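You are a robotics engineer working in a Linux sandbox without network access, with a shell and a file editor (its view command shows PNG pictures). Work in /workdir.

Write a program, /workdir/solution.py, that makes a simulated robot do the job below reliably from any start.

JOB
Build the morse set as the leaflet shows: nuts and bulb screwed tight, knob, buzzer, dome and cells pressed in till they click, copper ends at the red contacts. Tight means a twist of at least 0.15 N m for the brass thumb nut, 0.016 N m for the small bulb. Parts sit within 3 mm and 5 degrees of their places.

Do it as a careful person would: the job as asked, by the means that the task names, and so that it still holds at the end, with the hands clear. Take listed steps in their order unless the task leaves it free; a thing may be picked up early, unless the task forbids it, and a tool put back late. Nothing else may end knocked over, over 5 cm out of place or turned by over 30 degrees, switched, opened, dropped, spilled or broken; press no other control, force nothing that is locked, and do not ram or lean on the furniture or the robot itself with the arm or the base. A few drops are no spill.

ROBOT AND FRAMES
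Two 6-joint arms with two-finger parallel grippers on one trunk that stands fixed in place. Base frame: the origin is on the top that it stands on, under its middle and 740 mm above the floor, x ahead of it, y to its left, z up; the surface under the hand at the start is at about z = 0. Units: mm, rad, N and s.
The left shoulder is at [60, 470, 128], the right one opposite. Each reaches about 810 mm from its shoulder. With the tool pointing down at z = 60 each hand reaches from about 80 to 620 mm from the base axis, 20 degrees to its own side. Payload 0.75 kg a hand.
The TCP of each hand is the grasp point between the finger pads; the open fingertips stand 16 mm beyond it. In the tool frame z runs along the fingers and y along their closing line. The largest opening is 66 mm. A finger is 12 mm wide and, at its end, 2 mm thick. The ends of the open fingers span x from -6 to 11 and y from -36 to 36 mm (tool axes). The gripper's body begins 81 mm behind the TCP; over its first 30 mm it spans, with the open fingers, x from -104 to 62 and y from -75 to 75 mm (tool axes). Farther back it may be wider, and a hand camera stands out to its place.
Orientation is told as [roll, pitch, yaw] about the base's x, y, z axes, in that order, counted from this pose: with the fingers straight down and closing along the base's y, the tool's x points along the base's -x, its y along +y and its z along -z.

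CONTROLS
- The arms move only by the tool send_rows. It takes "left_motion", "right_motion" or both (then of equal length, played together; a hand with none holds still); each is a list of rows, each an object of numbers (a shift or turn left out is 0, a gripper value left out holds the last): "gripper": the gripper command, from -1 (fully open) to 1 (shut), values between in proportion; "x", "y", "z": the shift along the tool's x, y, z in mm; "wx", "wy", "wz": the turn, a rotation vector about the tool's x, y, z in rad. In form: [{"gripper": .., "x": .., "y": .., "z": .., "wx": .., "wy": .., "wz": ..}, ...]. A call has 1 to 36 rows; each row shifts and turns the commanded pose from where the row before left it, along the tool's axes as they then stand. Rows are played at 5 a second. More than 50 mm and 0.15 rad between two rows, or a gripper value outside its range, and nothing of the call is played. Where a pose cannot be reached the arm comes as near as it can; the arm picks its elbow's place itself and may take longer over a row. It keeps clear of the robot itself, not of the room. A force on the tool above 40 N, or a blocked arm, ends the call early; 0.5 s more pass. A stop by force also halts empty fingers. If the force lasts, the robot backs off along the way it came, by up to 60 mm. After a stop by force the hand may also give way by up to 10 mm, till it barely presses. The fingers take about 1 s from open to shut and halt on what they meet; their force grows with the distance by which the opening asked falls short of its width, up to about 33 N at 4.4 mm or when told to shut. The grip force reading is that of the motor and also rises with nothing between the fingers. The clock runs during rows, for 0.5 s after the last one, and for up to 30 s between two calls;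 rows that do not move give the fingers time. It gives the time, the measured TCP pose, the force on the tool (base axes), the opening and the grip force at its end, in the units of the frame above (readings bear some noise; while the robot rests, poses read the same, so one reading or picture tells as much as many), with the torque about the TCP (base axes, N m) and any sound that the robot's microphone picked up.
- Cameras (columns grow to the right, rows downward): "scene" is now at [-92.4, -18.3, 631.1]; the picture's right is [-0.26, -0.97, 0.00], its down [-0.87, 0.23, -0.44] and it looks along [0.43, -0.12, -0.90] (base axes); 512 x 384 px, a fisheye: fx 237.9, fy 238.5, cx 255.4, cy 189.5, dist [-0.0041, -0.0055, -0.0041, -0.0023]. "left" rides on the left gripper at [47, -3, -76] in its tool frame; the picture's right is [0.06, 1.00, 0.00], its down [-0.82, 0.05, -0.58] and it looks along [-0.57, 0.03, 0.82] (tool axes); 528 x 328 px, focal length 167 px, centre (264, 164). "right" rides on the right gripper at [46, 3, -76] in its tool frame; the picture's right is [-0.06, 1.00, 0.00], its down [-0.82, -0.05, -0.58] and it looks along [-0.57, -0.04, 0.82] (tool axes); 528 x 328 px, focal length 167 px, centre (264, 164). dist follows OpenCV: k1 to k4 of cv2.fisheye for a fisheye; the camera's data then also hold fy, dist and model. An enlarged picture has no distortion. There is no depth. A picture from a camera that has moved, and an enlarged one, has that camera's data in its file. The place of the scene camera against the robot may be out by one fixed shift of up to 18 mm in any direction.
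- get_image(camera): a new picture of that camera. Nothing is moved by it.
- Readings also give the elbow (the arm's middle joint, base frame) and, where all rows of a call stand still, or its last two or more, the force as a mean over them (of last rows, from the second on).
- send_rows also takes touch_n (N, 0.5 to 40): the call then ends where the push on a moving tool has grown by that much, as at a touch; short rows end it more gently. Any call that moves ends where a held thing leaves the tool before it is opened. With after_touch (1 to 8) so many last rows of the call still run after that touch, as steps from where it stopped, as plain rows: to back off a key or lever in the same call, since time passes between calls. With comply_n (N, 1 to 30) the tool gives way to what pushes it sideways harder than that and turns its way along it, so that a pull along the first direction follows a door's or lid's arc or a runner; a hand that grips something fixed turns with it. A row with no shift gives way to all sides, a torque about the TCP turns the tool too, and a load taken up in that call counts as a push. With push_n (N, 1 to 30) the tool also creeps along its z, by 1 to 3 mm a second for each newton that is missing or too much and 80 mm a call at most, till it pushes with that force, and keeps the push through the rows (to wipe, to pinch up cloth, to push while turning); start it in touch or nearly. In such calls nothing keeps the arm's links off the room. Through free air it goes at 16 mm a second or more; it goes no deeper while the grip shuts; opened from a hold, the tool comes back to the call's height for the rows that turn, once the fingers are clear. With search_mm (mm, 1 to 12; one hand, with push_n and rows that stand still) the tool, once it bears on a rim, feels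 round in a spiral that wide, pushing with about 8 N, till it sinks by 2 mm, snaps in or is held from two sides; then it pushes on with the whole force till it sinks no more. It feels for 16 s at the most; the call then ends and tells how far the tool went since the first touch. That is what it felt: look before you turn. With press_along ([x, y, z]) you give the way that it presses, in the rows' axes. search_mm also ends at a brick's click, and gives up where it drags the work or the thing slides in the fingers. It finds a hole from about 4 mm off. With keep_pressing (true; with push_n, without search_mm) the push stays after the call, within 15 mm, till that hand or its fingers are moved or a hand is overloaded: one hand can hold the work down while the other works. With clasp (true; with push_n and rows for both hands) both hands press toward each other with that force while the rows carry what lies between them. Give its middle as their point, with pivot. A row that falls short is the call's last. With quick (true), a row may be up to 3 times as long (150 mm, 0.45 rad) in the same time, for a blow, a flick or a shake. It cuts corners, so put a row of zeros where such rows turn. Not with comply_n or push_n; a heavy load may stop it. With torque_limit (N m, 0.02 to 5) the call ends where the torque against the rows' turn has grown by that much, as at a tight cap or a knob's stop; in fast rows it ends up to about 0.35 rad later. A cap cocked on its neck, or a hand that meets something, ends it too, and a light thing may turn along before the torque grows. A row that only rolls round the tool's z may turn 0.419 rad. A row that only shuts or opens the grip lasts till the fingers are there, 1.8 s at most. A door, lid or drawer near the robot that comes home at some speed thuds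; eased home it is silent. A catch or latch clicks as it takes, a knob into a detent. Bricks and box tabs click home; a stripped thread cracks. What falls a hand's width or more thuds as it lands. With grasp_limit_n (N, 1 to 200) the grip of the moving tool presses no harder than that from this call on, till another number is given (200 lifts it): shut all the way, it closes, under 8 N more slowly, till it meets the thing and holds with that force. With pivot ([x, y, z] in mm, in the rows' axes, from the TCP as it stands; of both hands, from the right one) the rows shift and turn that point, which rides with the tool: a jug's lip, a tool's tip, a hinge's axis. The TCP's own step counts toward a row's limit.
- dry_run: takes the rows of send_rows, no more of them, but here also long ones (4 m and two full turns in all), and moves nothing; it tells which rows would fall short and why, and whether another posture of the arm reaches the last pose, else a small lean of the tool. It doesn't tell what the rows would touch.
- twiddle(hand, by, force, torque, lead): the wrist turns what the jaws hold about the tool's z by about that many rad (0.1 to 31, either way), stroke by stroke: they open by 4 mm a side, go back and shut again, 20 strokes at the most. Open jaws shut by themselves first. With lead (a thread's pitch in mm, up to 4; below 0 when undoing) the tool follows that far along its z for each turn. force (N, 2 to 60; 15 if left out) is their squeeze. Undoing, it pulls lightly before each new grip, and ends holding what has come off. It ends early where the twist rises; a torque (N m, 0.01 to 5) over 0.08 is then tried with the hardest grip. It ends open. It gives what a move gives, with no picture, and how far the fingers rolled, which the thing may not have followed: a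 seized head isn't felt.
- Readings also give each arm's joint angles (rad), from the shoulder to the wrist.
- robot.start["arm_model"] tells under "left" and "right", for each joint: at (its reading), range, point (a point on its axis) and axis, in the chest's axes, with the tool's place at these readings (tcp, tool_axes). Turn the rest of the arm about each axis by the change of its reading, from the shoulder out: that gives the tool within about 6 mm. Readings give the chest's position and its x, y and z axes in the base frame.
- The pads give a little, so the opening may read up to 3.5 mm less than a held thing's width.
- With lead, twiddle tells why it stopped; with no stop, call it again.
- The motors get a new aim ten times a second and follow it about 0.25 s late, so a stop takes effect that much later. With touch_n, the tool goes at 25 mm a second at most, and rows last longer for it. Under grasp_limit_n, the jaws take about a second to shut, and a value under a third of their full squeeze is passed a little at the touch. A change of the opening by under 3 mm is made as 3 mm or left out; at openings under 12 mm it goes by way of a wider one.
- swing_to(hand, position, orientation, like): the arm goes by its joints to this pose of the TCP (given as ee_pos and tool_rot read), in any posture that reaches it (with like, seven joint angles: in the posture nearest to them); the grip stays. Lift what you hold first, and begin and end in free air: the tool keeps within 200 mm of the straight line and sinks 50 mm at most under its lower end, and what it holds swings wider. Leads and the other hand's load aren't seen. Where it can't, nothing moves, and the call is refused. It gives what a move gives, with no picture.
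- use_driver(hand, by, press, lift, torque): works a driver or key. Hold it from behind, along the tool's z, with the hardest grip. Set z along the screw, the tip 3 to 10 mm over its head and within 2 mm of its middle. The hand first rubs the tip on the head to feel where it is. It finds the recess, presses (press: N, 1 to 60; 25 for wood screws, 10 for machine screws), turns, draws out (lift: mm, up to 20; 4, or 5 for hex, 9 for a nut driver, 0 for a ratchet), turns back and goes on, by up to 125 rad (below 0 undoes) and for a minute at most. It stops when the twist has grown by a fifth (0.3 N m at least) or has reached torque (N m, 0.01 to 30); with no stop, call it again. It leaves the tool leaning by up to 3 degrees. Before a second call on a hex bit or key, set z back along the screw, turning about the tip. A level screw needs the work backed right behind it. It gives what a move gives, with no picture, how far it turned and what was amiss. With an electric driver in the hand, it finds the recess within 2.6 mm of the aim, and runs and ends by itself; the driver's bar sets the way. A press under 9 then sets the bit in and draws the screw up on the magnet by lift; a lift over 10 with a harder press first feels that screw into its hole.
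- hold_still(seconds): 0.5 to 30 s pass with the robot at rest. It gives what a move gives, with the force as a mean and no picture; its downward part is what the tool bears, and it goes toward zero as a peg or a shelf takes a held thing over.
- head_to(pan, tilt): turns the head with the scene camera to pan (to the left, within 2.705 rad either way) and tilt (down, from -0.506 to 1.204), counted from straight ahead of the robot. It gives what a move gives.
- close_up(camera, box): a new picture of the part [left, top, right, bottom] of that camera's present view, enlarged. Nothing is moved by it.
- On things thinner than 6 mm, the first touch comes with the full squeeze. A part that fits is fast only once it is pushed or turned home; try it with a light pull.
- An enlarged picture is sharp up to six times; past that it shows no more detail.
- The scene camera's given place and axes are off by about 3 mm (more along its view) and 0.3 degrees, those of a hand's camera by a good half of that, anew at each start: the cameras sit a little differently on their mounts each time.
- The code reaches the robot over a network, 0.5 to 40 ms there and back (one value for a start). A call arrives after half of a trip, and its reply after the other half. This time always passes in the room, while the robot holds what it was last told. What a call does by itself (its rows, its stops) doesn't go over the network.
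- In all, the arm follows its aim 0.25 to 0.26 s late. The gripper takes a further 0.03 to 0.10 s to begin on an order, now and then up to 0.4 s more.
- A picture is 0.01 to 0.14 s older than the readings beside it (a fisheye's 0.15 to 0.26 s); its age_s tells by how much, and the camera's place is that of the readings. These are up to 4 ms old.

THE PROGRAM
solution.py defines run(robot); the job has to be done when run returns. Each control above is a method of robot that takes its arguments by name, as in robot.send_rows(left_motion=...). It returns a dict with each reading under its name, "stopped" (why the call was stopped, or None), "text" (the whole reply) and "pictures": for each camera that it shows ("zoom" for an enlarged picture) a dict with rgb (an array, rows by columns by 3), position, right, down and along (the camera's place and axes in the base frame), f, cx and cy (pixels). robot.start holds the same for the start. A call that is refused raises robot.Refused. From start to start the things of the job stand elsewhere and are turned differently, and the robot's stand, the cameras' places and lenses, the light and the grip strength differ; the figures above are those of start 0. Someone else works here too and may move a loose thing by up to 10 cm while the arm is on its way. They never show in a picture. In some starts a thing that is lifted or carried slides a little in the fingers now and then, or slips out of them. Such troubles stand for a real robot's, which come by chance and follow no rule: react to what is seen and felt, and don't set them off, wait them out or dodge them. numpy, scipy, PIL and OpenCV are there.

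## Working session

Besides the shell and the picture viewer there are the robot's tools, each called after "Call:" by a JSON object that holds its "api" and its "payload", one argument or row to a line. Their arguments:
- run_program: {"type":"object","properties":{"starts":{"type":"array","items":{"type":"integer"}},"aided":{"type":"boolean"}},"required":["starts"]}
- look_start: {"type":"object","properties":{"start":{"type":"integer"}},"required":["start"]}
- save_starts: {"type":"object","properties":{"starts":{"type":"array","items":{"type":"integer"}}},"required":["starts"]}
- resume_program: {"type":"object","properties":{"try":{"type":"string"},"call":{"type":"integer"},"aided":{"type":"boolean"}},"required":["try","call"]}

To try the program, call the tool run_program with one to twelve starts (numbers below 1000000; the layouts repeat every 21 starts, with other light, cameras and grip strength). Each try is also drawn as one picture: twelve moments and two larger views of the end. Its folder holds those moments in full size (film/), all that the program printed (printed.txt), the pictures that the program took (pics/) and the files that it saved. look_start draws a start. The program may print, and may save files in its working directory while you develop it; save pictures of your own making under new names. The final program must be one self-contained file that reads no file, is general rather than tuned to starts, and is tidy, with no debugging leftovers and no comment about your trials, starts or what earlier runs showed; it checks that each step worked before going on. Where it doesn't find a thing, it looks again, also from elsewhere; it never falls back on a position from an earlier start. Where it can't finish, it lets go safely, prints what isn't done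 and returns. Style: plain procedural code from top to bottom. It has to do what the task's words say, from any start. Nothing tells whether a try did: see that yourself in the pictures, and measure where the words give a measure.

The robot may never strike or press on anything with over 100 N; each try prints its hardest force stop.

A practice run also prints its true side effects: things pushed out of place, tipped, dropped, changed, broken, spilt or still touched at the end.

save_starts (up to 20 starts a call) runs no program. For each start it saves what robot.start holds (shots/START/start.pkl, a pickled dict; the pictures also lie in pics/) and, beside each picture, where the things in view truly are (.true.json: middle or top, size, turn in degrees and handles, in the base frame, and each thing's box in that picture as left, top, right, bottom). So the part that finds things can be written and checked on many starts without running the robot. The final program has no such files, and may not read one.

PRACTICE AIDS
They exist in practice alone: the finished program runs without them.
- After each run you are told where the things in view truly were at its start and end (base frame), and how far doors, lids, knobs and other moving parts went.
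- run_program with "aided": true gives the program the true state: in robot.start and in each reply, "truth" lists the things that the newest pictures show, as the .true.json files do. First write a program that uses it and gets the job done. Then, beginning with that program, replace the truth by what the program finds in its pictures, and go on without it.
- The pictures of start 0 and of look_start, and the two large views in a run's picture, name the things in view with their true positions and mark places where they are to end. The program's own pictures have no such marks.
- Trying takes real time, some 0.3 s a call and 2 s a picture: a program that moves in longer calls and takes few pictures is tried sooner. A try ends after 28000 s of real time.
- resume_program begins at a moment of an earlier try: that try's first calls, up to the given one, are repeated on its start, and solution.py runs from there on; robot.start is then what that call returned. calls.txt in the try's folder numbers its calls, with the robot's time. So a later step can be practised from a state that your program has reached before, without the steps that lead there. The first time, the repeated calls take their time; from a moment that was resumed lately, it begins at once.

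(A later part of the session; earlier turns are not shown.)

```bash
cd /workdir && cat dev/arm.py dev/see.py
```

```text
from shapes import *

# ---------------------------------------------------------------- the arms

HANDS = ('left', 'right')
JOINTS = [0, 1, 3, 4, 5, 6]
DOWN = np.diag([-1.0, 1.0, -1.0])
UP = np.array([0, 0, 1.0])
# How far each joint's command must run ahead of the joint while it turns backward, and forward (rad),
# and what the arm's weight adds to that as the shoulder leans out.
LEAD = np.array([[-2.3, -22.6, -15.1, -3.3, -3.8, -2.4], [2.3, -2.2, 0.1, 2.5, 2.7, 2.4]]) / 1000
SAG = np.array([[0, -21.4, 0, 0, 0, 0], [0, -8.7, 0, 0, 0, 0]]) / 1000
STIFFNESS = np.array([300, 300, 280, 30, 30, 8.2])  # N m for each radian that a command runs ahead

# How unsure things are at first: the joints' offsets, the step to the fingers, and the board's place.
DOUBT = np.r_[0.015, 0.012, 0.012, 0.04, 0.025, 0.02, [0.6] * 3, [0.004] * 3, 2, 2, 0.01]


class Trouble(Exception):
    """A step went wrong in a way that the step itself cannot mend."""


def read_pose(reading, hand):
    turn = Rotation.from_euler('xyz', reading[hand + '_tool_rot']).as_matrix()
    return pose(reading[hand + '_ee_pos'], turn @ DOWN)


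def raised(T, height):
    return pose(height * UP) @ T


def forward(arm, joints):
    """The tool's pose at these joint angles, and its step (in its own axes) for each radian of each joint."""
    T, axes, points = np.eye(4), [], []
    turns = Rotation.from_rotvec(arm['axes'] * (joints - arm['at'])[:, None]).as_matrix()
    for axis, point, turn in zip(arm['axes'], arm['points'], turns):
        axes.append(T[:3, :3] @ axis)
        points.append(apply(T, point))
        T = T @ pose(point - turn @ point, turn)
    T = T @ arm['tool']
    return T, np.column_stack([np.cross(axes, T[:3, 3] - np.array(points)) @ T[:3, :3], axes @ T[:3, :3]]).T


def solve_joints(arm, target, joints):
    for _ in range(40):
        T, J = forward(arm, joints)
        step = np.linalg.solve(J, gap(T, target))
        joints = joints + step / max(1, np.abs(step).max() / 0.3)
        if np.abs(step).max() < 1e-5:
            break
    return joints


def new_arm(robot, hand, scene):
    """The arm's model. Its errors are six joint offsets and a small step from the tool to the fingers."""
    start = robot.start
    model = start['arm_model'][hand]
    chest = pose(start['chest position'], np.transpose(start['chest axes']))
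    arm = {'robot': robot, 'hand': hand, 'scene': scene,
           'at': np.take(model['at'], JOINTS), 'range': np.take(model['range'], JOINTS, 0),
           'points': apply(chest, np.take(model['point'], JOINTS, 0)),
           'axes': unit(np.take(model['axis'], JOINTS, 0) @ chest[:3, :3].T),
           'tool': chest @ pose(model['tcp'], Rotation.from_matrix(np.transpose(model['tool_axes'])).as_matrix()),
           'errors': np.zeros(12), 'doubt': np.diag(DOUBT ** 2), 'calibrated': False,
           'held': None, 'errand': None, 'clicked': False}
    arm['spin'] = np.sign(arm['axes'][5] @ arm['tool'][:3, 2]) * np.eye(6)[5]  # the joints' step for a clockwise radian
    arm['lens'] = start['pictures'][hand]
    arm['read mount'] = arm['mount'] = inverse(arm['tool']) @ camera_pose(arm['lens'])
    take_reading(arm, start)
    after_stop(arm)
    return arm


def take_reading(arm, reading):
    hand = arm['hand']
    arm['joints'] = solve_joints(arm, read_pose(reading, hand), np.take(reading[hand + '_joint angles'], JOINTS))
    arm['width'], arm['force'] = reading[hand + '_width'], np.array(reading[hand + '_wrist_force'])
    arm['reading'] = reading


def hand_pose(arm, joints=None, errors=None):
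    """Where the fingers truly are."""
    joints = arm['joints'] if joints is None else joints
    errors = arm['errors'] if errors is None else errors
    return nudged(forward(arm, joints + errors[:6])[0], errors[6:12])


def joints_for(arm, target, near=None):
    """The joint readings that put the fingers at the target, with the elbow up."""
    if near is None:
        bearings = [np.arctan2(*(T[:3, 3] - arm['points'][0])[1::-1]) for T in (arm['tool'], target)]
        near = np.array([arm['at'][0] + arm['axes'][0, 2] * (bearings[1] - bearings[0]), 0.3, 1.4, 0, 1.4, 0])
        T, J = forward(arm, near)
        near[5] = gap(T, target)[5] * J[5, 5]
    joints = solve_joints(arm, target @ inverse(nudged(np.eye(4), arm['errors'][6:])), near) - arm['errors'][:6]
    joints[5] = (joints[5] + np.pi) % (2 * np.pi) - np.pi
    return joints


def within_reach(arm, target, joints, margin=0.0):
    """Whether these joint angles are allowed and do put the fingers at the target."""
    return (np.abs(gap(hand_pose(arm, joints), target)).max() < 0.05 and joints[2] > 0.1 + 4 * margin
            and (joints > arm['range'][:, 0] + margin).all() and (joints < arm['range'][:, 1] - margin).all())


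def aim_for(joints, side=0):
    """The command that keeps the joints here; side is 1 for a joint that turns forward, -1 backward, 0 at rest."""
    low, high = LEAD + SAG * np.sin(joints[1])
    return joints + (high + low + side * (high - low)) / 2


def command(arm, control, **arguments):
    reading = getattr(arm['robot'], control)(**arguments)
    take_reading(arm, reading)
    heard = reading['text'].partition('heard:')[2].partition('\n')[0]
    arm['clicked'] |= 'snap' in heard or 'click' in heard
    trace(arm, control, arguments, reading)
    return reading


def settle_aim(arm):
    """Makes the commanded pose known, and such that the arm rests without pushing; False if that is refused."""
    aim = aim_for(arm['joints'])
    T = forward(arm, aim)[0]
    position, turn = T[:3, 3].round(1), Rotation.from_matrix(T[:3, :3] @ DOWN).as_euler('xyz').round(3)
    try:
        command(arm, 'swing_to', hand=arm['hand'], position=position.tolist(), orientation=turn.tolist(),
                like=np.insert(aim, 2, 0).tolist())
    except arm['robot'].Refused as refusal:
        note('REFUSED', refusal)
        return False
    arm['aim'], arm['sent'] = aim, pose(position, Rotation.from_euler('xyz', turn).as_matrix() @ DOWN)
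    return True


def after_stop(arm):
    if not settle_aim(arm):
        arm['aim'], arm['sent'] = arm['joints'], forward(arm, arm['joints'])[0]


def as_row(step):
    return dict(zip(('x', 'y', 'z', 'wx', 'wy', 'wz'), np.asarray(step).tolist()))


def jaws(opening):
    return {'gripper': float(np.clip(1 - opening / 33, -1, 1))}


def send(arm, rows, **options):
    """Plays the rows. Only a stop on torque is expected; it makes the answer False."""
    for first in range(0, len(rows), 36):
        reading = command(arm, 'send_rows', **{arm['hand'] + '_motion': rows[first:first + 36]}, **options)
        if reading['stopped'] or 'out of reach' in reading['text']:
            after_stop(arm)
            if 'torque' in str(reading['stopped']) and 'torque_limit' in options:
                return False
            raise Trouble(reading['stopped'] or 'the arm could not get there')
    return True


def play(arm, aims, opening=None):
    """Sends the commanded joint angles through these values, one row for each."""
    rows, sent = [], arm['sent']
    for joints in aims:
        target = forward(arm, joints)[0]
        way = gap(sent, target)
        for left in range(int(max(np.linalg.norm(way[:3]) / 45, np.linalg.norm(way[3:]) / 0.14)) + 1, 0, -1):
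            way = gap(sent, target) / left
            way = np.r_[way[:3].round(1), way[3:].round(3)]
            rows.append(as_row(way))
            sent = nudged(sent, way)
    if opening is not None:
        rows[0].update(jaws(opening))
    arm['aim'], arm['sent'] = aims[-1], sent
    send(arm, rows)


def joint_path(arm, start, target, stride):
    """Joint angles along a straight line to the target, stride mm apart but closer at both ends."""
    goal = joints_for(arm, target)
    if not within_reach(arm, target, goal):
        raise Trouble('that is out of reach')
    origin = hand_pose(arm, start)[:3, 3]
    length = max(np.linalg.norm(target[:3, 3] - origin), 250 * np.abs(goal - start)[3:].max())
    count = int(length / stride) + 1
    speeds = np.minimum(1, (np.minimum(np.arange(count + 6), np.arange(count + 6)[::-1]) + 1) ** 1.5 * 2.5 / stride)
    if stride <= 2.5:
        speeds = np.ones(count)
    path = []
    for part in np.cumsum(speeds) / speeds.sum():
        between = start + part * (goal - start)
        T = hand_pose(arm, between)
        T[:3, 3] = origin + part * (target[:3, 3] - origin)
        path.append(joints_for(arm, T, between))
    return path


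def follow(arm, path, opening=None):
    """Takes the joints along the path, each commanded as far ahead as its friction needs."""
    path, aims = np.array([arm['joints'], *path]), []
    side = np.clip((arm['aim'] - aim_for(path[0])) / (aim_for(path[0], 1) - aim_for(path[0])), -1, 1)
    for joints, step in zip(path, [*np.diff(path, axis=0), np.zeros(6)]):
        side = np.clip(side + step / 0.0012, -1, 1)
        aims.append(aim_for(joints, side))
    play(arm, aims + [aims[-1], aim_for(path[-1])], opening)
    print(HANDS.index(arm['hand']), 1, len(path), int(arm['held'] is not None), *path[-1], *np.clip(path[-1] - path[max(0, len(path) - 5)], -0.005, 0.005), *side, *(aims[-1] - path[-1]), *(aim_for(path[-1]) - path[-1]), *(arm['joints'] - path[-1]), file=open('leads.txt', 'a'))  # DEV


def path_through(arm, start, legs):
    """Joint angles along straight legs, each a pose of the fingers and the length of a row."""
    path = [start]
    for target, stride in legs:
        path += joint_path(arm, path[-1], target, stride)
    return path[1:]


def move(arm, *legs, opening=None):
    follow(arm, path_through(arm, arm['joints'], legs), opening)


def miss(arm, target):
    """How far the hand is beside the target, and how far above it."""
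    error = hand_pose(arm)[:3, 3] - target[:3, 3]
    note('  error', error)
    return np.hypot(*error[:2]), error[2]


def home_in(arm, target, across, upright, tries=3):
    """Corrects the hand's place until it is so near the target (mm), or the tries are used up."""
    for _ in range(tries):
        beside, above = miss(arm, target)
        if beside < across and abs(above) < upright:
            break
        move(arm, (target, 1.5))


def press(arm, target, force):
    """Presses straight down at the target with about this force, without tilting the hand."""
    joints = joints_for(arm, target, arm['joints'])
    T, J = forward(arm, joints)
    torques = J[:3].T @ (T[:3, :3].T @ UP) * -force / 1000
    side = np.clip(3 * torques / np.abs(torques).max(), -1, 1)
    aim = aim_for(joints, side) + torques / STIFFNESS
    play(arm, [arm['aim'] + (aim - arm['aim']) * part for part in (0.25, 0.5, 0.75, 1, 1)])


def relax(arm):
    play(arm, [aim_for(arm['joints'])] * 2)


def set_fingers(arm, opening, **options):
    send(arm, [jaws(opening), {'x': 0}, {'x': 0}], **options)


def roll(arm, angle, rate, opening=None, about=None, **options):
    """Sets the fingers, then rolls the hand clockwise, about its own axis or a point; False if it stopped on torque."""
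    count = int(abs(angle) / rate) + 1
    step, pivot = round(angle / count, 3), np.zeros(3)
    if about is not None:
        pivot[:2] = apply(inverse(hand_pose(arm)), about)[:2].round(1)
        options['pivot'] = pivot.tolist()
    arm['sent'] = arm['sent'] @ pose(pivot, (0, 0, step * count)) @ pose(-pivot)
    arm['aim'] = solve_joints(arm, arm['sent'], arm['aim'] + arm['spin'] * angle)
    fingers = [] if opening is None else [jaws(opening)]
    return send(arm, fingers + [{'wz': step}] * count, **options)


def twist(arm):
    """The clockwise torque of the last joint's motor (N m)."""
    return STIFFNESS[5] * arm['spin'] @ (arm['aim'] - arm['joints'])


def pointing_down(position, yaw=0.0, pitch=0.0):
    """A hand's pose, turned by yaw about the vertical and then by pitch about its closing line."""
    return pose(position, Rotation.from_euler('ZY', (yaw, pitch)).as_matrix() @ DOWN)


# DEV
LOG = []
def note(*a):
    if not LOG: LOG.append(open('log.txt', 'w'))
    print(*[np.round(x, 2).tolist() if isinstance(x, np.ndarray) else round(x, 3) if isinstance(x, float) else x for x in a], file=LOG[0], flush=True)
CALLS = [0]
def trace(arm, control, arguments, reading):
    CALLS[0] += 1
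    keys = [l for l in reading['text'].split('\n') if not l.startswith(('time', 'left_', 'right_', 'chest', 'head', 'left joints', 'right joints'))]
    n = len(arguments.get(arm['hand'] + '_motion', []))
    note('   #%d' % CALLS[0], arm['hand'][0], control, n, {k: v for k, v in arguments.items() if 'motion' not in k and k not in ('hand', 'like', 'position', 'orientation')} or '', 't', reading['time'], hand_pose(arm)[:3, 3], 'w', arm['width'], 'F', arm['force'], *keys)
# END
from arm import *

# ---------------------------------------------------------------- looking with a hand's camera


def scatter(mm, degrees):
    """The covariance of a pose that is unsure by so much along and about its axes."""
    return np.diag(np.r_[np.broadcast_to(mm, 3), np.radians(np.broadcast_to(degrees, 3))] ** 2)


def camera_at(arm):
    return hand_pose(arm) @ arm['mount']


def photograph(arm, points=None, margin=8):
    """A picture from the hand: the whole view, or the part of it that holds these points."""
    if points is None:
        picture = arm['robot'].get_image(camera=arm['hand'])['pictures'][arm['hand']]
    else:
        lens = arm['lens']
        size = np.array(lens['rgb'].shape[1::-1])
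        pixels = np.clip(project(lens, apply(inverse(camera_at(arm)), points)), 0, size)
        half = size / 2 * np.clip(((np.ptp(pixels, axis=0) + 2 * margin) / size).max(), 0.22, 0.9)
        middle = np.clip((pixels.min(0) + pixels.max(0)) / 2, half, size - half)
        window = np.r_[middle - half, middle + half].round().astype(int).tolist()
        picture = arm['robot'].close_up(camera=arm['hand'], box=window)['pictures']['zoom']
    CALLS[0] += 1  # DEV
    arm['joints'] = solve_joints(arm, camera_pose(picture) @ inverse(arm['read mount']), arm['joints'])
    return picture


def hand_bodies(arm, with_part=True):
    """The fingers and what they hold, as the camera sees them."""
    to_camera = inverse(arm['mount'])
    if arm['held'] is None:
        return [(finger_shape(arm['width']), to_camera)]
    name, T = arm['held']
    return [(finger_shape(arm['width'] + 1), to_camera)] + [(SHAPES[kind(name)], to_camera @ T)] * with_part


def kind(name):
    return name.split()[0]


def find_mount(arm):
    """Finds where the camera sits, from the open fingers in its picture."""
    fingers, guess = finger_shape(arm['width']), inverse(arm['read mount'])
    pictures = [photograph(arm), photograph(arm, apply(hand_pose(arm), [(0, -45, 16), (0, 45, 16), (0, 0, -10)]))]
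    fits = [fit_shape(pictures, fingers, guess, scatter(3, 0.15), start=nudged(guess, np.r_[shift, 0, 0, 0]))
            for shift in [(0, 0, 0), (3, 0, -2), (-3, 0, 2), (2, 0, 3), (-2, 0, -3)]]
    T, share, _ = max(fits, key=lambda fit: fit[1])
    note('mount', gap(guess, T), [round(f[1], 2) for f in fits])
    snap('mount', pictures[1], [(fingers, T)])
    if share > 0.8:
        arm['mount'] = inverse(T)
    return share > 0.8


def board_pose(place):
    return pose((place[0], place[1], 0), (0, 0, place[2]))


def assembly(scene, apart_from=None):
    """The board with the parts that are on it so far."""
    return BOARD + [s for name, shape in scene['fitted'].items() if name != apart_from for s in shape]


def look_at_board(arm, pictures, drift, search=0, also=()):
    """The board's pose as these pictures show it, or None.

    The arm's errors and the board's place (x, y, turn) are estimated together, as in a Kalman filter;
    drift is how far the board may have gone since the last look (mm, degrees)."""
    scene = arm['scene']
    shape = assembly(scene) + UNDER_BOARD
    state = np.r_[arm['errors'], scene['place']]

    def expected(x):
        return inverse(hand_pose(arm, errors=x[:12]) @ arm['mount']) @ board_pose(x[12:])

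    guess = expected(state)
    slopes = np.column_stack([gap(guess, expected(state + 1e-5 * step)) / 1e-5 for step in np.eye(15)])
    doubt = arm['doubt'] + np.diag(np.r_[np.zeros(12), drift[0], drift[0], np.radians(drift[1])] ** 2)
    to_board = carried(arm['mount'] @ guess)
    spread = slopes @ doubt @ slopes.T + to_board @ scatter(0.3, 0.15) @ to_board.T

    def hiding(T):
        return hand_bodies(arm) + [(part, T @ seat) for part, seat in also]

    T = guess
    if search:
        turns = [pose(rotation=guess[:3, 2] * angle) @ guess for angle in (-0.09, -0.045, 0, 0.045, 0.09)]
        T = max((slide_shape(pictures[0], shape, turn, search, hiding(turn)) for turn in turns), key=lambda s: s[1])[0]
        T = fit_shape(pictures[:1], shape, guess, spread, hiding(T), (6, 5, 4, 3, 2), T)[0]
    T, share, information = fit_shape(pictures, shape, guess, spread, hiding(T), (4, 2.5, 1.5, 0.8, 0.8), T)
    note('board', share, gap(guess, T) * [1, 1, 1, 57.3, 57.3, 57.3], 'sd', np.sqrt(np.diag(np.linalg.inv(information + np.linalg.inv(spread)))) * [1, 1, 1, 57.3, 57.3, 57.3])
    snap('board', pictures[0], [(shape, T)], hiding(T))
    if share < 0.55:
        return None
    gain = doubt @ slopes.T @ np.linalg.inv(spread)
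    state = state + gain @ gap(guess, T)
    arm['doubt'] = doubt - gain @ (spread - np.linalg.inv(np.linalg.inv(spread) + information)) @ gain.T
    arm['errors'], scene['place'] = state[:12], state[12:]
    note('  errors', np.degrees(state[:6]), state[6:9], np.degrees(state[9:12]), state[12:14], np.degrees(state[14]))
    return camera_at(arm) @ T


def track_board(arm, pictures, also=()):
    for drift, search in (((1.0, 0.4), 0), ((10, 3), 24), ((25, 5), 54)):
        board = look_at_board(arm, pictures, drift, search, also)
        if board is not None:
            return board
    raise Trouble('the board is not where it was')


def look_at_part(arm, pictures, name, expected, spread, around=(), search=0, reaches=(3, 2, 1, 0.6, 0.6)):
    """A part's pose and the share of its outline that these pictures show; around lists what else is there."""
    to_camera = inverse(camera_at(arm))
    shape, guess = SHAPES[kind(name)], to_camera @ expected
    others = hand_bodies(arm, False) + [(body, to_camera @ T) for body, T in around]
    T = guess
    if search:
        pixels = search * pictures[0]['f'] / np.linalg.norm(guess[:3, 3])
        T = slide_shape(pictures[0], shape, guess, pixels, others, max(1.5, pixels / 16))[0]
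    T, share, information = fit_shape(pictures, shape, guess, spread, others, reaches, T)
    note(name, share, gap(guess, T) * [1, 1, 1, 57.3, 57.3, 57.3], 'sd', np.sqrt(np.diag(np.linalg.inv(information + np.linalg.inv(spread)))) * [1, 1, 1, 57.3, 57.3, 57.3])
    snap(name, pictures[-1], [(shape, T)], others)
    return camera_at(arm) @ T, share


# DEV
SNAPS = [0]
def snap(tag, picture, bodies=(), others=()):
    import os
    os.makedirs('snap', exist_ok=True)
    im = cv2.resize(picture['rgb'], None, fx=1.5, fy=1.5, interpolation=cv2.INTER_CUBIC)
    for i, (sh, T) in enumerate(bodies):
        for p in outline(picture, sh, T, [b for j, b in enumerate(bodies) if j != i] + list(others))['pixels']:
            x, y = (p * 1.5).astype(int); im[y, x] = [(0, 255, 255), (255, 0, 255), (0, 255, 0)][i % 3]
    SNAPS[0] += 1
    cv2.putText(im, '%d %s' % (SNAPS[0], tag), (4, 16), 0, 0.55, (255, 255, 0), 1)
    cv2.imwrite('snap/%03d.jpg' % SNAPS[0], im[..., ::-1], [cv2.IMWRITE_JPEG_QUALITY, 93, cv2.IMWRITE_JPEG_SAMPLING_FACTOR, cv2.IMWRITE_JPEG_SAMPLING_FACTOR_444])
    note('      snap', SNAPS[0], tag)
# END
```

```bash
cd /workdir && cat dev/find.py dev/plan.py
```

```text
from see import *

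# ---------------------------------------------------------------- finding things on the table

GRID = 2.0
TABLE = np.stack(np.meshgrid(np.arange(-60, 520, GRID), np.arange(-560, 560, GRID), indexing='ij'), -1)


def likeness(colours):
    """How much each colour looks like each material, from 0 to 1."""
    def features(rgb):
        return np.log(rgb + 20) @ np.array([[0.15, 1, 0], [0.15, -1, 0.8], [0.15, 0, -0.8]])

    a, b = features(colours.astype(np.float32)), features(PALETTE)
    distance = (a ** 2).sum(-1)[..., None] - 2 * a @ b.T + (b ** 2).sum(-1)
    weights = np.exp(-distance / 0.04)
    weights[..., [DARK, BLACK]] = weights[..., [DARK, BLACK]].max(-1, keepdims=True)
    return (weights / np.maximum(weights.max(-1, keepdims=True), 0.05)).astype(np.float32)


def margin_in(picture, points):
    """How many pixels inside the picture's border these points lie."""
    pixels = project(picture, apply(inverse(picture['pose']), points))
    return np.minimum(pixels, picture['rgb'].shape[1::-1] - pixels).min(-1), pixels


def top_view(pictures, height):
    """The materials at this height, seen from straight above; later pictures cover earlier ones."""
    points = np.concatenate([TABLE, np.full_like(TABLE[..., :1], height)], -1)
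    view = np.zeros(points.shape, np.float32)
    for picture in pictures:
        margin, pixels = margin_in(picture, points)
        view[margin > 2] = colours_at(picture, pixels)[margin > 2]
    return likeness(view)


def stencils(shape, rest):
    """For each material a filter that answers to the shape from above, and against more of the same around it."""
    half = int(np.linalg.norm(corners_of(shape, rest)[:, :2], axis=1).max() / GRID) + 6
    steps = np.arange(-half, half + 1) * GRID
    flat = np.stack(np.meshgrid(steps, steps, indexing='ij'), -1).reshape(-1, 2)
    depth, material, _ = cast_rays([(shape, pose((0, 0, -5000)) @ rest)], np.column_stack([flat / 5000, -np.ones(len(flat))]))
    material, inside = material.reshape(2 * half + 1, -1), np.isfinite(depth).reshape(2 * half + 1, -1).astype(np.uint8)
    counts = np.bincount(material[material != ANY])
    band = cv2.dilate(inside, np.ones((9, 9))) > cv2.dilate(inside, np.ones((3, 3)))
    filters = {m: (material == m) / np.sqrt(counts[m]) / np.sqrt(counts).sum() for m in np.flatnonzero(counts > 0.02 * counts.sum())}
    filters[counts.argmax()] = filters[counts.argmax()] - 0.7 * band / band.sum()
    return filters


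def candidates(view, shape, rest, turns, count, allowed=True, apart=20):
    """The places and turns at which the top view looks most like the shape."""
    filters, scores = stencils(shape, rest), []
    for turn in turns:
        score = 0
        for material, stencil in filters.items():
            middle = (len(stencil) - 1) / 2
            spin = cv2.getRotationMatrix2D((middle, middle), np.degrees(turn), 1)
            score = score + cv2.filter2D(view[..., material], -1, cv2.warpAffine(stencil, spin, stencil.shape),
                                         borderType=cv2.BORDER_CONSTANT)
        scores.append(score)
    best, which = np.max(scores, 0) * allowed, np.argmax(scores, 0)
    found = []
    for _ in range(count):
        cell = np.unravel_index(best.argmax(), best.shape)
        found.append(pose((*TABLE[cell], 0), (0, 0, turns[which[cell]])) @ rest)
        best[np.linalg.norm(TABLE - TABLE[cell], axis=-1) < apart] = -1
    return found


def agreement(picture, shape, T, others):
    """How far the picture shows the shape's colours where it should, and where nothing else explains them."""
    pixels = project(picture, apply(T, np.concatenate([s['corners'] for s in shape])))
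    spots = np.stack(np.meshgrid(*np.linspace(pixels.min(0), pixels.max(0), 40).T), -1)
    rays = rays_at(picture, spots.reshape(-1, 2))
    (_, material, owner), behind = cast_rays([(shape, T), *others], rays), cast_rays(others, rays)[1]
    own = np.isin(owner, [id(s) for s in shape]) & (material != ANY)
    alike = likeness(colours_at(picture, spots)).reshape(len(own), -1)
    return (alike[own, material[own]] * (material != behind)[own]).mean() if own.any() else 0.0


def confirm(pictures, shape, guess, around, height_doubt=2):
    """Fits a candidate in the picture that shows it best; gives its merit and its pose."""
    picture = max(pictures, key=lambda p: min(margin_in(p, corners_of(shape, guess))[0].min(), 5) * p['f'])
    to_camera = inverse(picture['pose'])
    others = [(body, to_camera @ T) for body, T in around]
    level = carried(pose(rotation=guess[:3, :3]))
    T = slide_shape(picture, shape, to_camera @ guess, 6, others, 1.0)[0]
    T, share, _ = fit_shape([picture], shape, to_camera @ guess, level @ scatter((10, 10, height_doubt), (0.3, 0.3, 8)) @ level.T,
                            others, (4, 3, 2, 1.5), T)
    return share * agreement(picture, shape, T, others), picture['pose'] @ T


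def heading(T):
    return np.arctan2(T[1, 0], T[0, 0])


def upright(T):
    return pose(T[:3, 3], (0, 0, heading(T)))


def clearance(bodies, others):
    """About how near the edges and middles of these bodies come to the others; below 0 they overlap."""
    points = np.concatenate([apply(T, np.r_[s['points'][::3], [s['middle']]]) for shape, T in bodies for s in shape])
    least = 30.0
    for shape, T in others:
        local = apply(inverse(T), points)
        for s in shape:
            near = local[np.linalg.norm(local - s['middle'], axis=1) < s['radius'] + least]
            if len(near):
                least = min(least, (near @ s['planes'][:, :3].T + s['planes'][:, 3]).max(1).min())
    return least


def obstacles(scene, apart_from=None):
    return ([(TABLE_TOP, np.eye(4)), (assembly(scene), board_pose(scene['place'])), (LEAFLET, scene['leaflet'])]
            + scene['trays'] + [(SHAPES[thing['kind']], thing['pose']) for thing in scene['loose'] if thing is not apart_from])


def settled(shape, T, around, tilt=0.0):
    """The shape's pose once it has sunk onto what is under it, in the lowest place nearby, tilting this far at most."""
    points, middle = apply(T, np.concatenate([s['points'][::4] for s in shape])), middle_of(shape, T)
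    shifts = 2.0 * np.array([(x, y) for x in range(-2, 3) for y in range(-2, 3) if abs(x) + abs(y) < 3])
    flat = (points[:, :2] - middle[:2] + shifts[:, None]).reshape(-1, 2)
    above = pose((-middle[0], -middle[1], -1e5))
    depth = cast_rays([(body, above @ U) for body, U in around], np.column_stack([flat / 1e5, -np.ones(len(flat))]))[0]
    levers = np.column_stack([np.ones(len(points)), points[:, :2] - middle[:2]])
    sinkings = [linprog((1, 0, 0), -levers, points[:, 2] - ground, bounds=[(None, None)] + [(-tilt, tilt)] * 2).x
                if tilt else np.r_[(ground - points[:, 2]).max(), 0, 0] for ground in (1e5 - depth).reshape(len(shifts), -1)]
    rise, slope_x, slope_y = min(sinkings, key=lambda sinking: sinking[0])
    return pose(middle + rise * UP, (slope_y, -slope_x, 0)) @ pose(-middle) @ T


def scene_pictures(robot):
    """Three enlarged pictures from the head that cover the work's part of the table."""
    robot.head_to(pan=0, tilt=1.2)
    whole, pictures = robot.get_image(camera='scene')['pictures']['scene'], []
    for y in (260, -290, 0):
        ray = apply(inverse(camera_pose(whole)), (170, y, 10))
        middle = whole['f'] * np.arctan2(np.hypot(*ray[:2]), ray[2]) * unit(ray[:2]) + (whole['cx'], whole['cy'])
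        window = np.r_[middle - 70, middle + 70].round().astype(int).tolist()
        pictures.append(robot.close_up(camera='scene', box=window)['pictures']['zoom'])
        pictures[-1]['pose'] = camera_pose(pictures[-1])
    CALLS[0] += 5  # DEV
    return pictures


def free_table(scene):
    """The cells of the top view where things can lie."""
    behind = apply(inverse(scene['leaflet']), np.concatenate([TABLE, 0 * TABLE[..., :1]], -1))
    allowed = (behind[..., 0] < 0) | (np.abs(behind[..., 1]) > 260)
    for middle, radius in ROBOT_FEET:
        allowed &= np.linalg.norm(TABLE - middle, axis=-1) > radius
    return allowed


def find_board(scene, pictures):
    """Finds the board, the leaflet and the trays. The board's apparent size tells how high the camera truly is."""
    shape, table = assembly(scene), [(TABLE_TOP, np.eye(4))]
    guesses = candidates(top_view(pictures, BOARD_TOP), shape, np.eye(4), np.radians(np.arange(0, 360, 5)), 4)
    merit, board = max((confirm(pictures, shape, T, [], 12) for T in guesses + [board_pose(scene['place'])]), key=lambda f: f[0])
    note('scene board', merit, board[:3, 3], np.degrees(heading(board)))
    if merit < 0.4:
        return False
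    for picture in pictures:
        picture['pose'] = raised(picture['pose'], -board[2, 3])
    scene['place'], scene['trays'] = np.r_[board[:2, 3], heading(board)], []
    scene['leaflet'] = candidates(top_view(pictures, 0), LEAFLET_FOOT, np.eye(4), np.radians(np.arange(-40, 41, 2)), 1)[0]
    view, allowed = top_view(pictures, 9), free_table(scene)
    for tray in (KEY_TRAY, LAMP_TRAY):
        guesses = candidates(view, tray, np.eye(4), np.radians(np.arange(-45, 46, 3)), 2, allowed, 150)
        merit, T = max((confirm(pictures, tray, T, table, 0.5) for T in guesses), key=lambda f: f[0])
        note('scene tray', merit, T[:3, 3], np.degrees(heading(T)))
        if merit > 0.3:
            scene['trays'].append((tray, board_pose((*T[:2, 3], heading(T)))))
            allowed &= np.linalg.norm(TABLE - T[:2, 3], axis=-1) > 150
    return True


def grounded(sort, T, eye, around):
    """Moves a part along the line of sight until it rests on what is under it."""
    shape, tilt = SHAPES[sort], 0.2 * (sort in ('spacer', 'strip'))
    middle = middle_of(shape, T)
    rise = middle_of(shape, settled(shape, T, around, tilt))[2] - middle[2]
    return settled(shape, pose((middle - eye) * rise / (middle - eye)[2]) @ T, around, tilt)


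def find_parts(scene, pictures, wanted):
    """Adds to the loose parts those of the wanted kinds that these pictures show."""
    around, allowed, found, wanted = obstacles(scene), free_table(scene), [], list(wanted)
    eye = pictures[-1]['pose'][:3, 3]
    for sort in dict.fromkeys(wanted):
        shape = SHAPES[sort]
        rest = pose((STRIP_REST if sort == 'strip' else TRAY_FLOOR - corners_of(shape, np.eye(4))[:, 2].min()) * UP)
        heights = corners_of(shape, rest)[:, 2]
        view = top_view(pictures, 0.7 * heights.max() + 0.3 * heights.min())
        turns = np.radians(np.arange(0, 360, PARTS[sort]['turn step']))
        for guess in candidates(view, shape, rest, turns, 12 if len(turns) == 1 else 5, allowed):
            for flip in (0, np.pi)[:1 + (PARTS[sort]['alike'] == 1)]:
                merit, T = confirm(pictures, shape, grounded(sort, guess @ pose(rotation=(0, 0, flip)), eye, around), around)
                found.append((merit, grounded(sort, upright(T), eye, around) if merit > 0.4 else T, sort))
    for merit, T, sort in sorted(found, key=lambda f: -f[0]):
        if merit > 0.4 and sort in wanted and clearance([(SHAPES[sort], T)], around) > -3:
            note('scene', sort, merit, T[:3, 3], np.degrees(Rotation.from_matrix(T[:3, :3]).as_euler('xyz')))
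            scene['loose'].append({'kind': sort, 'pose': T})
            around.append((SHAPES[sort], T))
            wanted.remove(sort)
from find import *

# ---------------------------------------------------------------- choosing grasps and ways

RELAY = (12, -14)  # a free spot on the board, where a part can wait for the other hand or for a better grasp
# The least bend of the elbow (rad) and the least room from the robot's own body (mm), in three grades of ease.
EASY, FAIR, TIGHT = {'elbow': 0.85, 'margin': 18}, {'elbow': 0.8, 'margin': 6}, {'elbow': 0, 'margin': 2}


def turned(T, angle):
    return T @ pose(rotation=(0, 0, angle))


def yaw_of(hand):
    return heading(hand @ pose(rotation=DOWN))


def safe_height(arm, held=None):
    """The height of the hand at which it and its load pass over everything."""
    bodies = [body for body in obstacles(arm['scene']) if body[0] is not LEAFLET]
    highest = max(42, *(corners_of(*body)[:, 2].max() for body in bodies))
    held = held or arm['held']
    return highest + 16 + max(16, corners_of(SHAPES[kind(held[0])], held[1])[:, 2].max() if held else 0)


def dry_run(arm, path):
    """Whether the robot can follow these joint angles without meeting itself."""
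    some = np.linspace(0, len(path) - 1, min(len(path), 30)).round().astype(int)
    poses = [arm['sent']] + [forward(arm, aim_for(path[k]))[0] for k in some]
    rows = [as_row(gap(a, b)) for a, b in zip(poses, poses[1:])]
    CALLS[0] += 1  # DEV
    try:
        text = arm['robot'].dry_run(**{arm['hand'] + '_motion': rows})['text']
    except arm['robot'].Refused as refusal:
        note('dry run refused', refusal)
        return False
    if 'fall short' in text: note('   dry run', text[:300].replace('\n', ' '))  # DEV
    return 'fall short' not in text


def route(arm, target, height, then=()):
    """Joint angles up to this height, across and down to the target, and on through the poses of then; or None."""
    here = hand_pose(arm)
    start, end = (raised(T, max(0, height - T[2, 3])) for T in (here, target))
    if np.linalg.norm(here[:2, 3] - target[:2, 3]) < 25 and np.abs(gap(here, target)[3:]).max() < 0.3:
        ways = [[(raised(here, max(0, target[2, 3] - here[2, 3])), 12)]]
    else:
        middle = (start[:3, 3] + end[:3, 3]) / 2
        out = np.r_[max(middle[0], 200), middle[1:]]
        ways = [[(start, 12)] + [(T, 35) for T in [*way, end]]
                for way in ([], [pointing_down(out)], [pose(out, start[:3, :3]), pose(out, end[:3, :3])])]
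        ways.append([(raised(here, 12), 6), (pointing_down(out, yaw_of(here)), 20), (end, 35)])
    for way in ways:
        stops = way + [(target, 10)]
        legs = [leg for leg, last in zip(stops, [(here,)] + stops) if np.abs(gap(last[0], leg[0])).max() > 1e-3]
        try:
            path = path_through(arm, arm['joints'], legs or [(target, 2)])
            more = [joint_path(arm, path[-1], T, 30)[-1] for T in then]
        except Trouble:
            continue
        if dry_run(arm, path[::len(path) // 20 + 1] + path[-1:] + more):
            return path
    return None


def travel(arm, target, opening=None):
    settle_aim(arm)
    path = route(arm, target, safe_height(arm))
    if path is None:
        raise Trouble('there is no way there')
    follow(arm, path, opening)


def park(arm):
    spot = pointing_down((290, 480 if arm['hand'] == 'left' else -480, 230))
    if np.linalg.norm(hand_pose(arm)[:3, 3] - spot[:3, 3]) > 30:
        travel(arm, spot)


def awkwardness(arm, T, opening, around, preferred, ease):
    """How poorly this pose suits the hand; infinite where it is out of reach or too close to something."""
    poses = T, raised(T, max(0, safe_height(arm) + 12 - T[2, 3]))
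    joints = [joints_for(arm, U) for U in poses]
    if joints[0][2] < ease['elbow'] or not all(within_reach(arm, U, q, 0.05) for U, q in zip(poses, joints)):
        return np.inf
    room = clearance([(finger_shape(opening) + GRIPPER_BODY, T)], around)
    yaw = np.angle(np.exp(1j * (yaw_of(T) - preferred)))
    return np.inf if room < 1 else abs(yaw) + 0.4 * max(0, 7 - room) + 3 * max(0, 0.9 - joints[0][2])


def workable(arm, T, margin):
    """Whether the hand can get to this pose, with this much room around it."""
    around = [pose(margin * np.array(way)) @ T for way in ((1, 0, -0.5), (0, 1, -0.5), (-1, 0, -0.5), (0, -1, -0.5))]
    return route(arm, raised(T, 30), safe_height(arm) + 12, around) is not None


def plan_transfer(arms, thing, goal, pitches, preferred, ease):
    """The best way to take the thing to the goal: an arm, its grasp, and the thing's poses at both ends; or None."""
    part = PARTS[thing['kind']]
    around = obstacles(arms[0]['scene'], thing)
    turns = 2 * np.pi * np.arange(part['alike']) / part['alike']
    for pitch in pitches:
        options = []
        for arm in arms:
            for flip in (0, np.pi)[:1 + (part['alike'] == 1)]:
                grasp = pointing_down((part['along'], 0, part['tips']), flip, pitch) @ pose((-part['aside'], 0, -16))
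                ends = []
                for T, yaw in ((thing['pose'], preferred), (goal, part['yaw'])):
                    T = pose(T[:3, 3]) if len(turns) > 2 else T
                    costs = [(awkwardness(arm, turned(T, a) @ grasp, part['open'], around, yaw, ease), turned(T, a)) for a in turns]
                    ends.append(sorted((c for c in costs if c[0] < np.inf), key=lambda c: c[0]))
                if all(ends):
                    options.append((ends[0][0][0] + ends[1][0][0], arm, grasp, ends))
        for _, arm, grasp, ends in sorted(options, key=lambda option: option[0]):
            park(*(other for other in arms if other is not arm))
            chosen = [next((T for _, T in end if workable(arm, T @ grasp, ease['margin'])), None) for end in ends]
            if all(T is not None for T in chosen):
                return arm, grasp, *chosen
    return None
```

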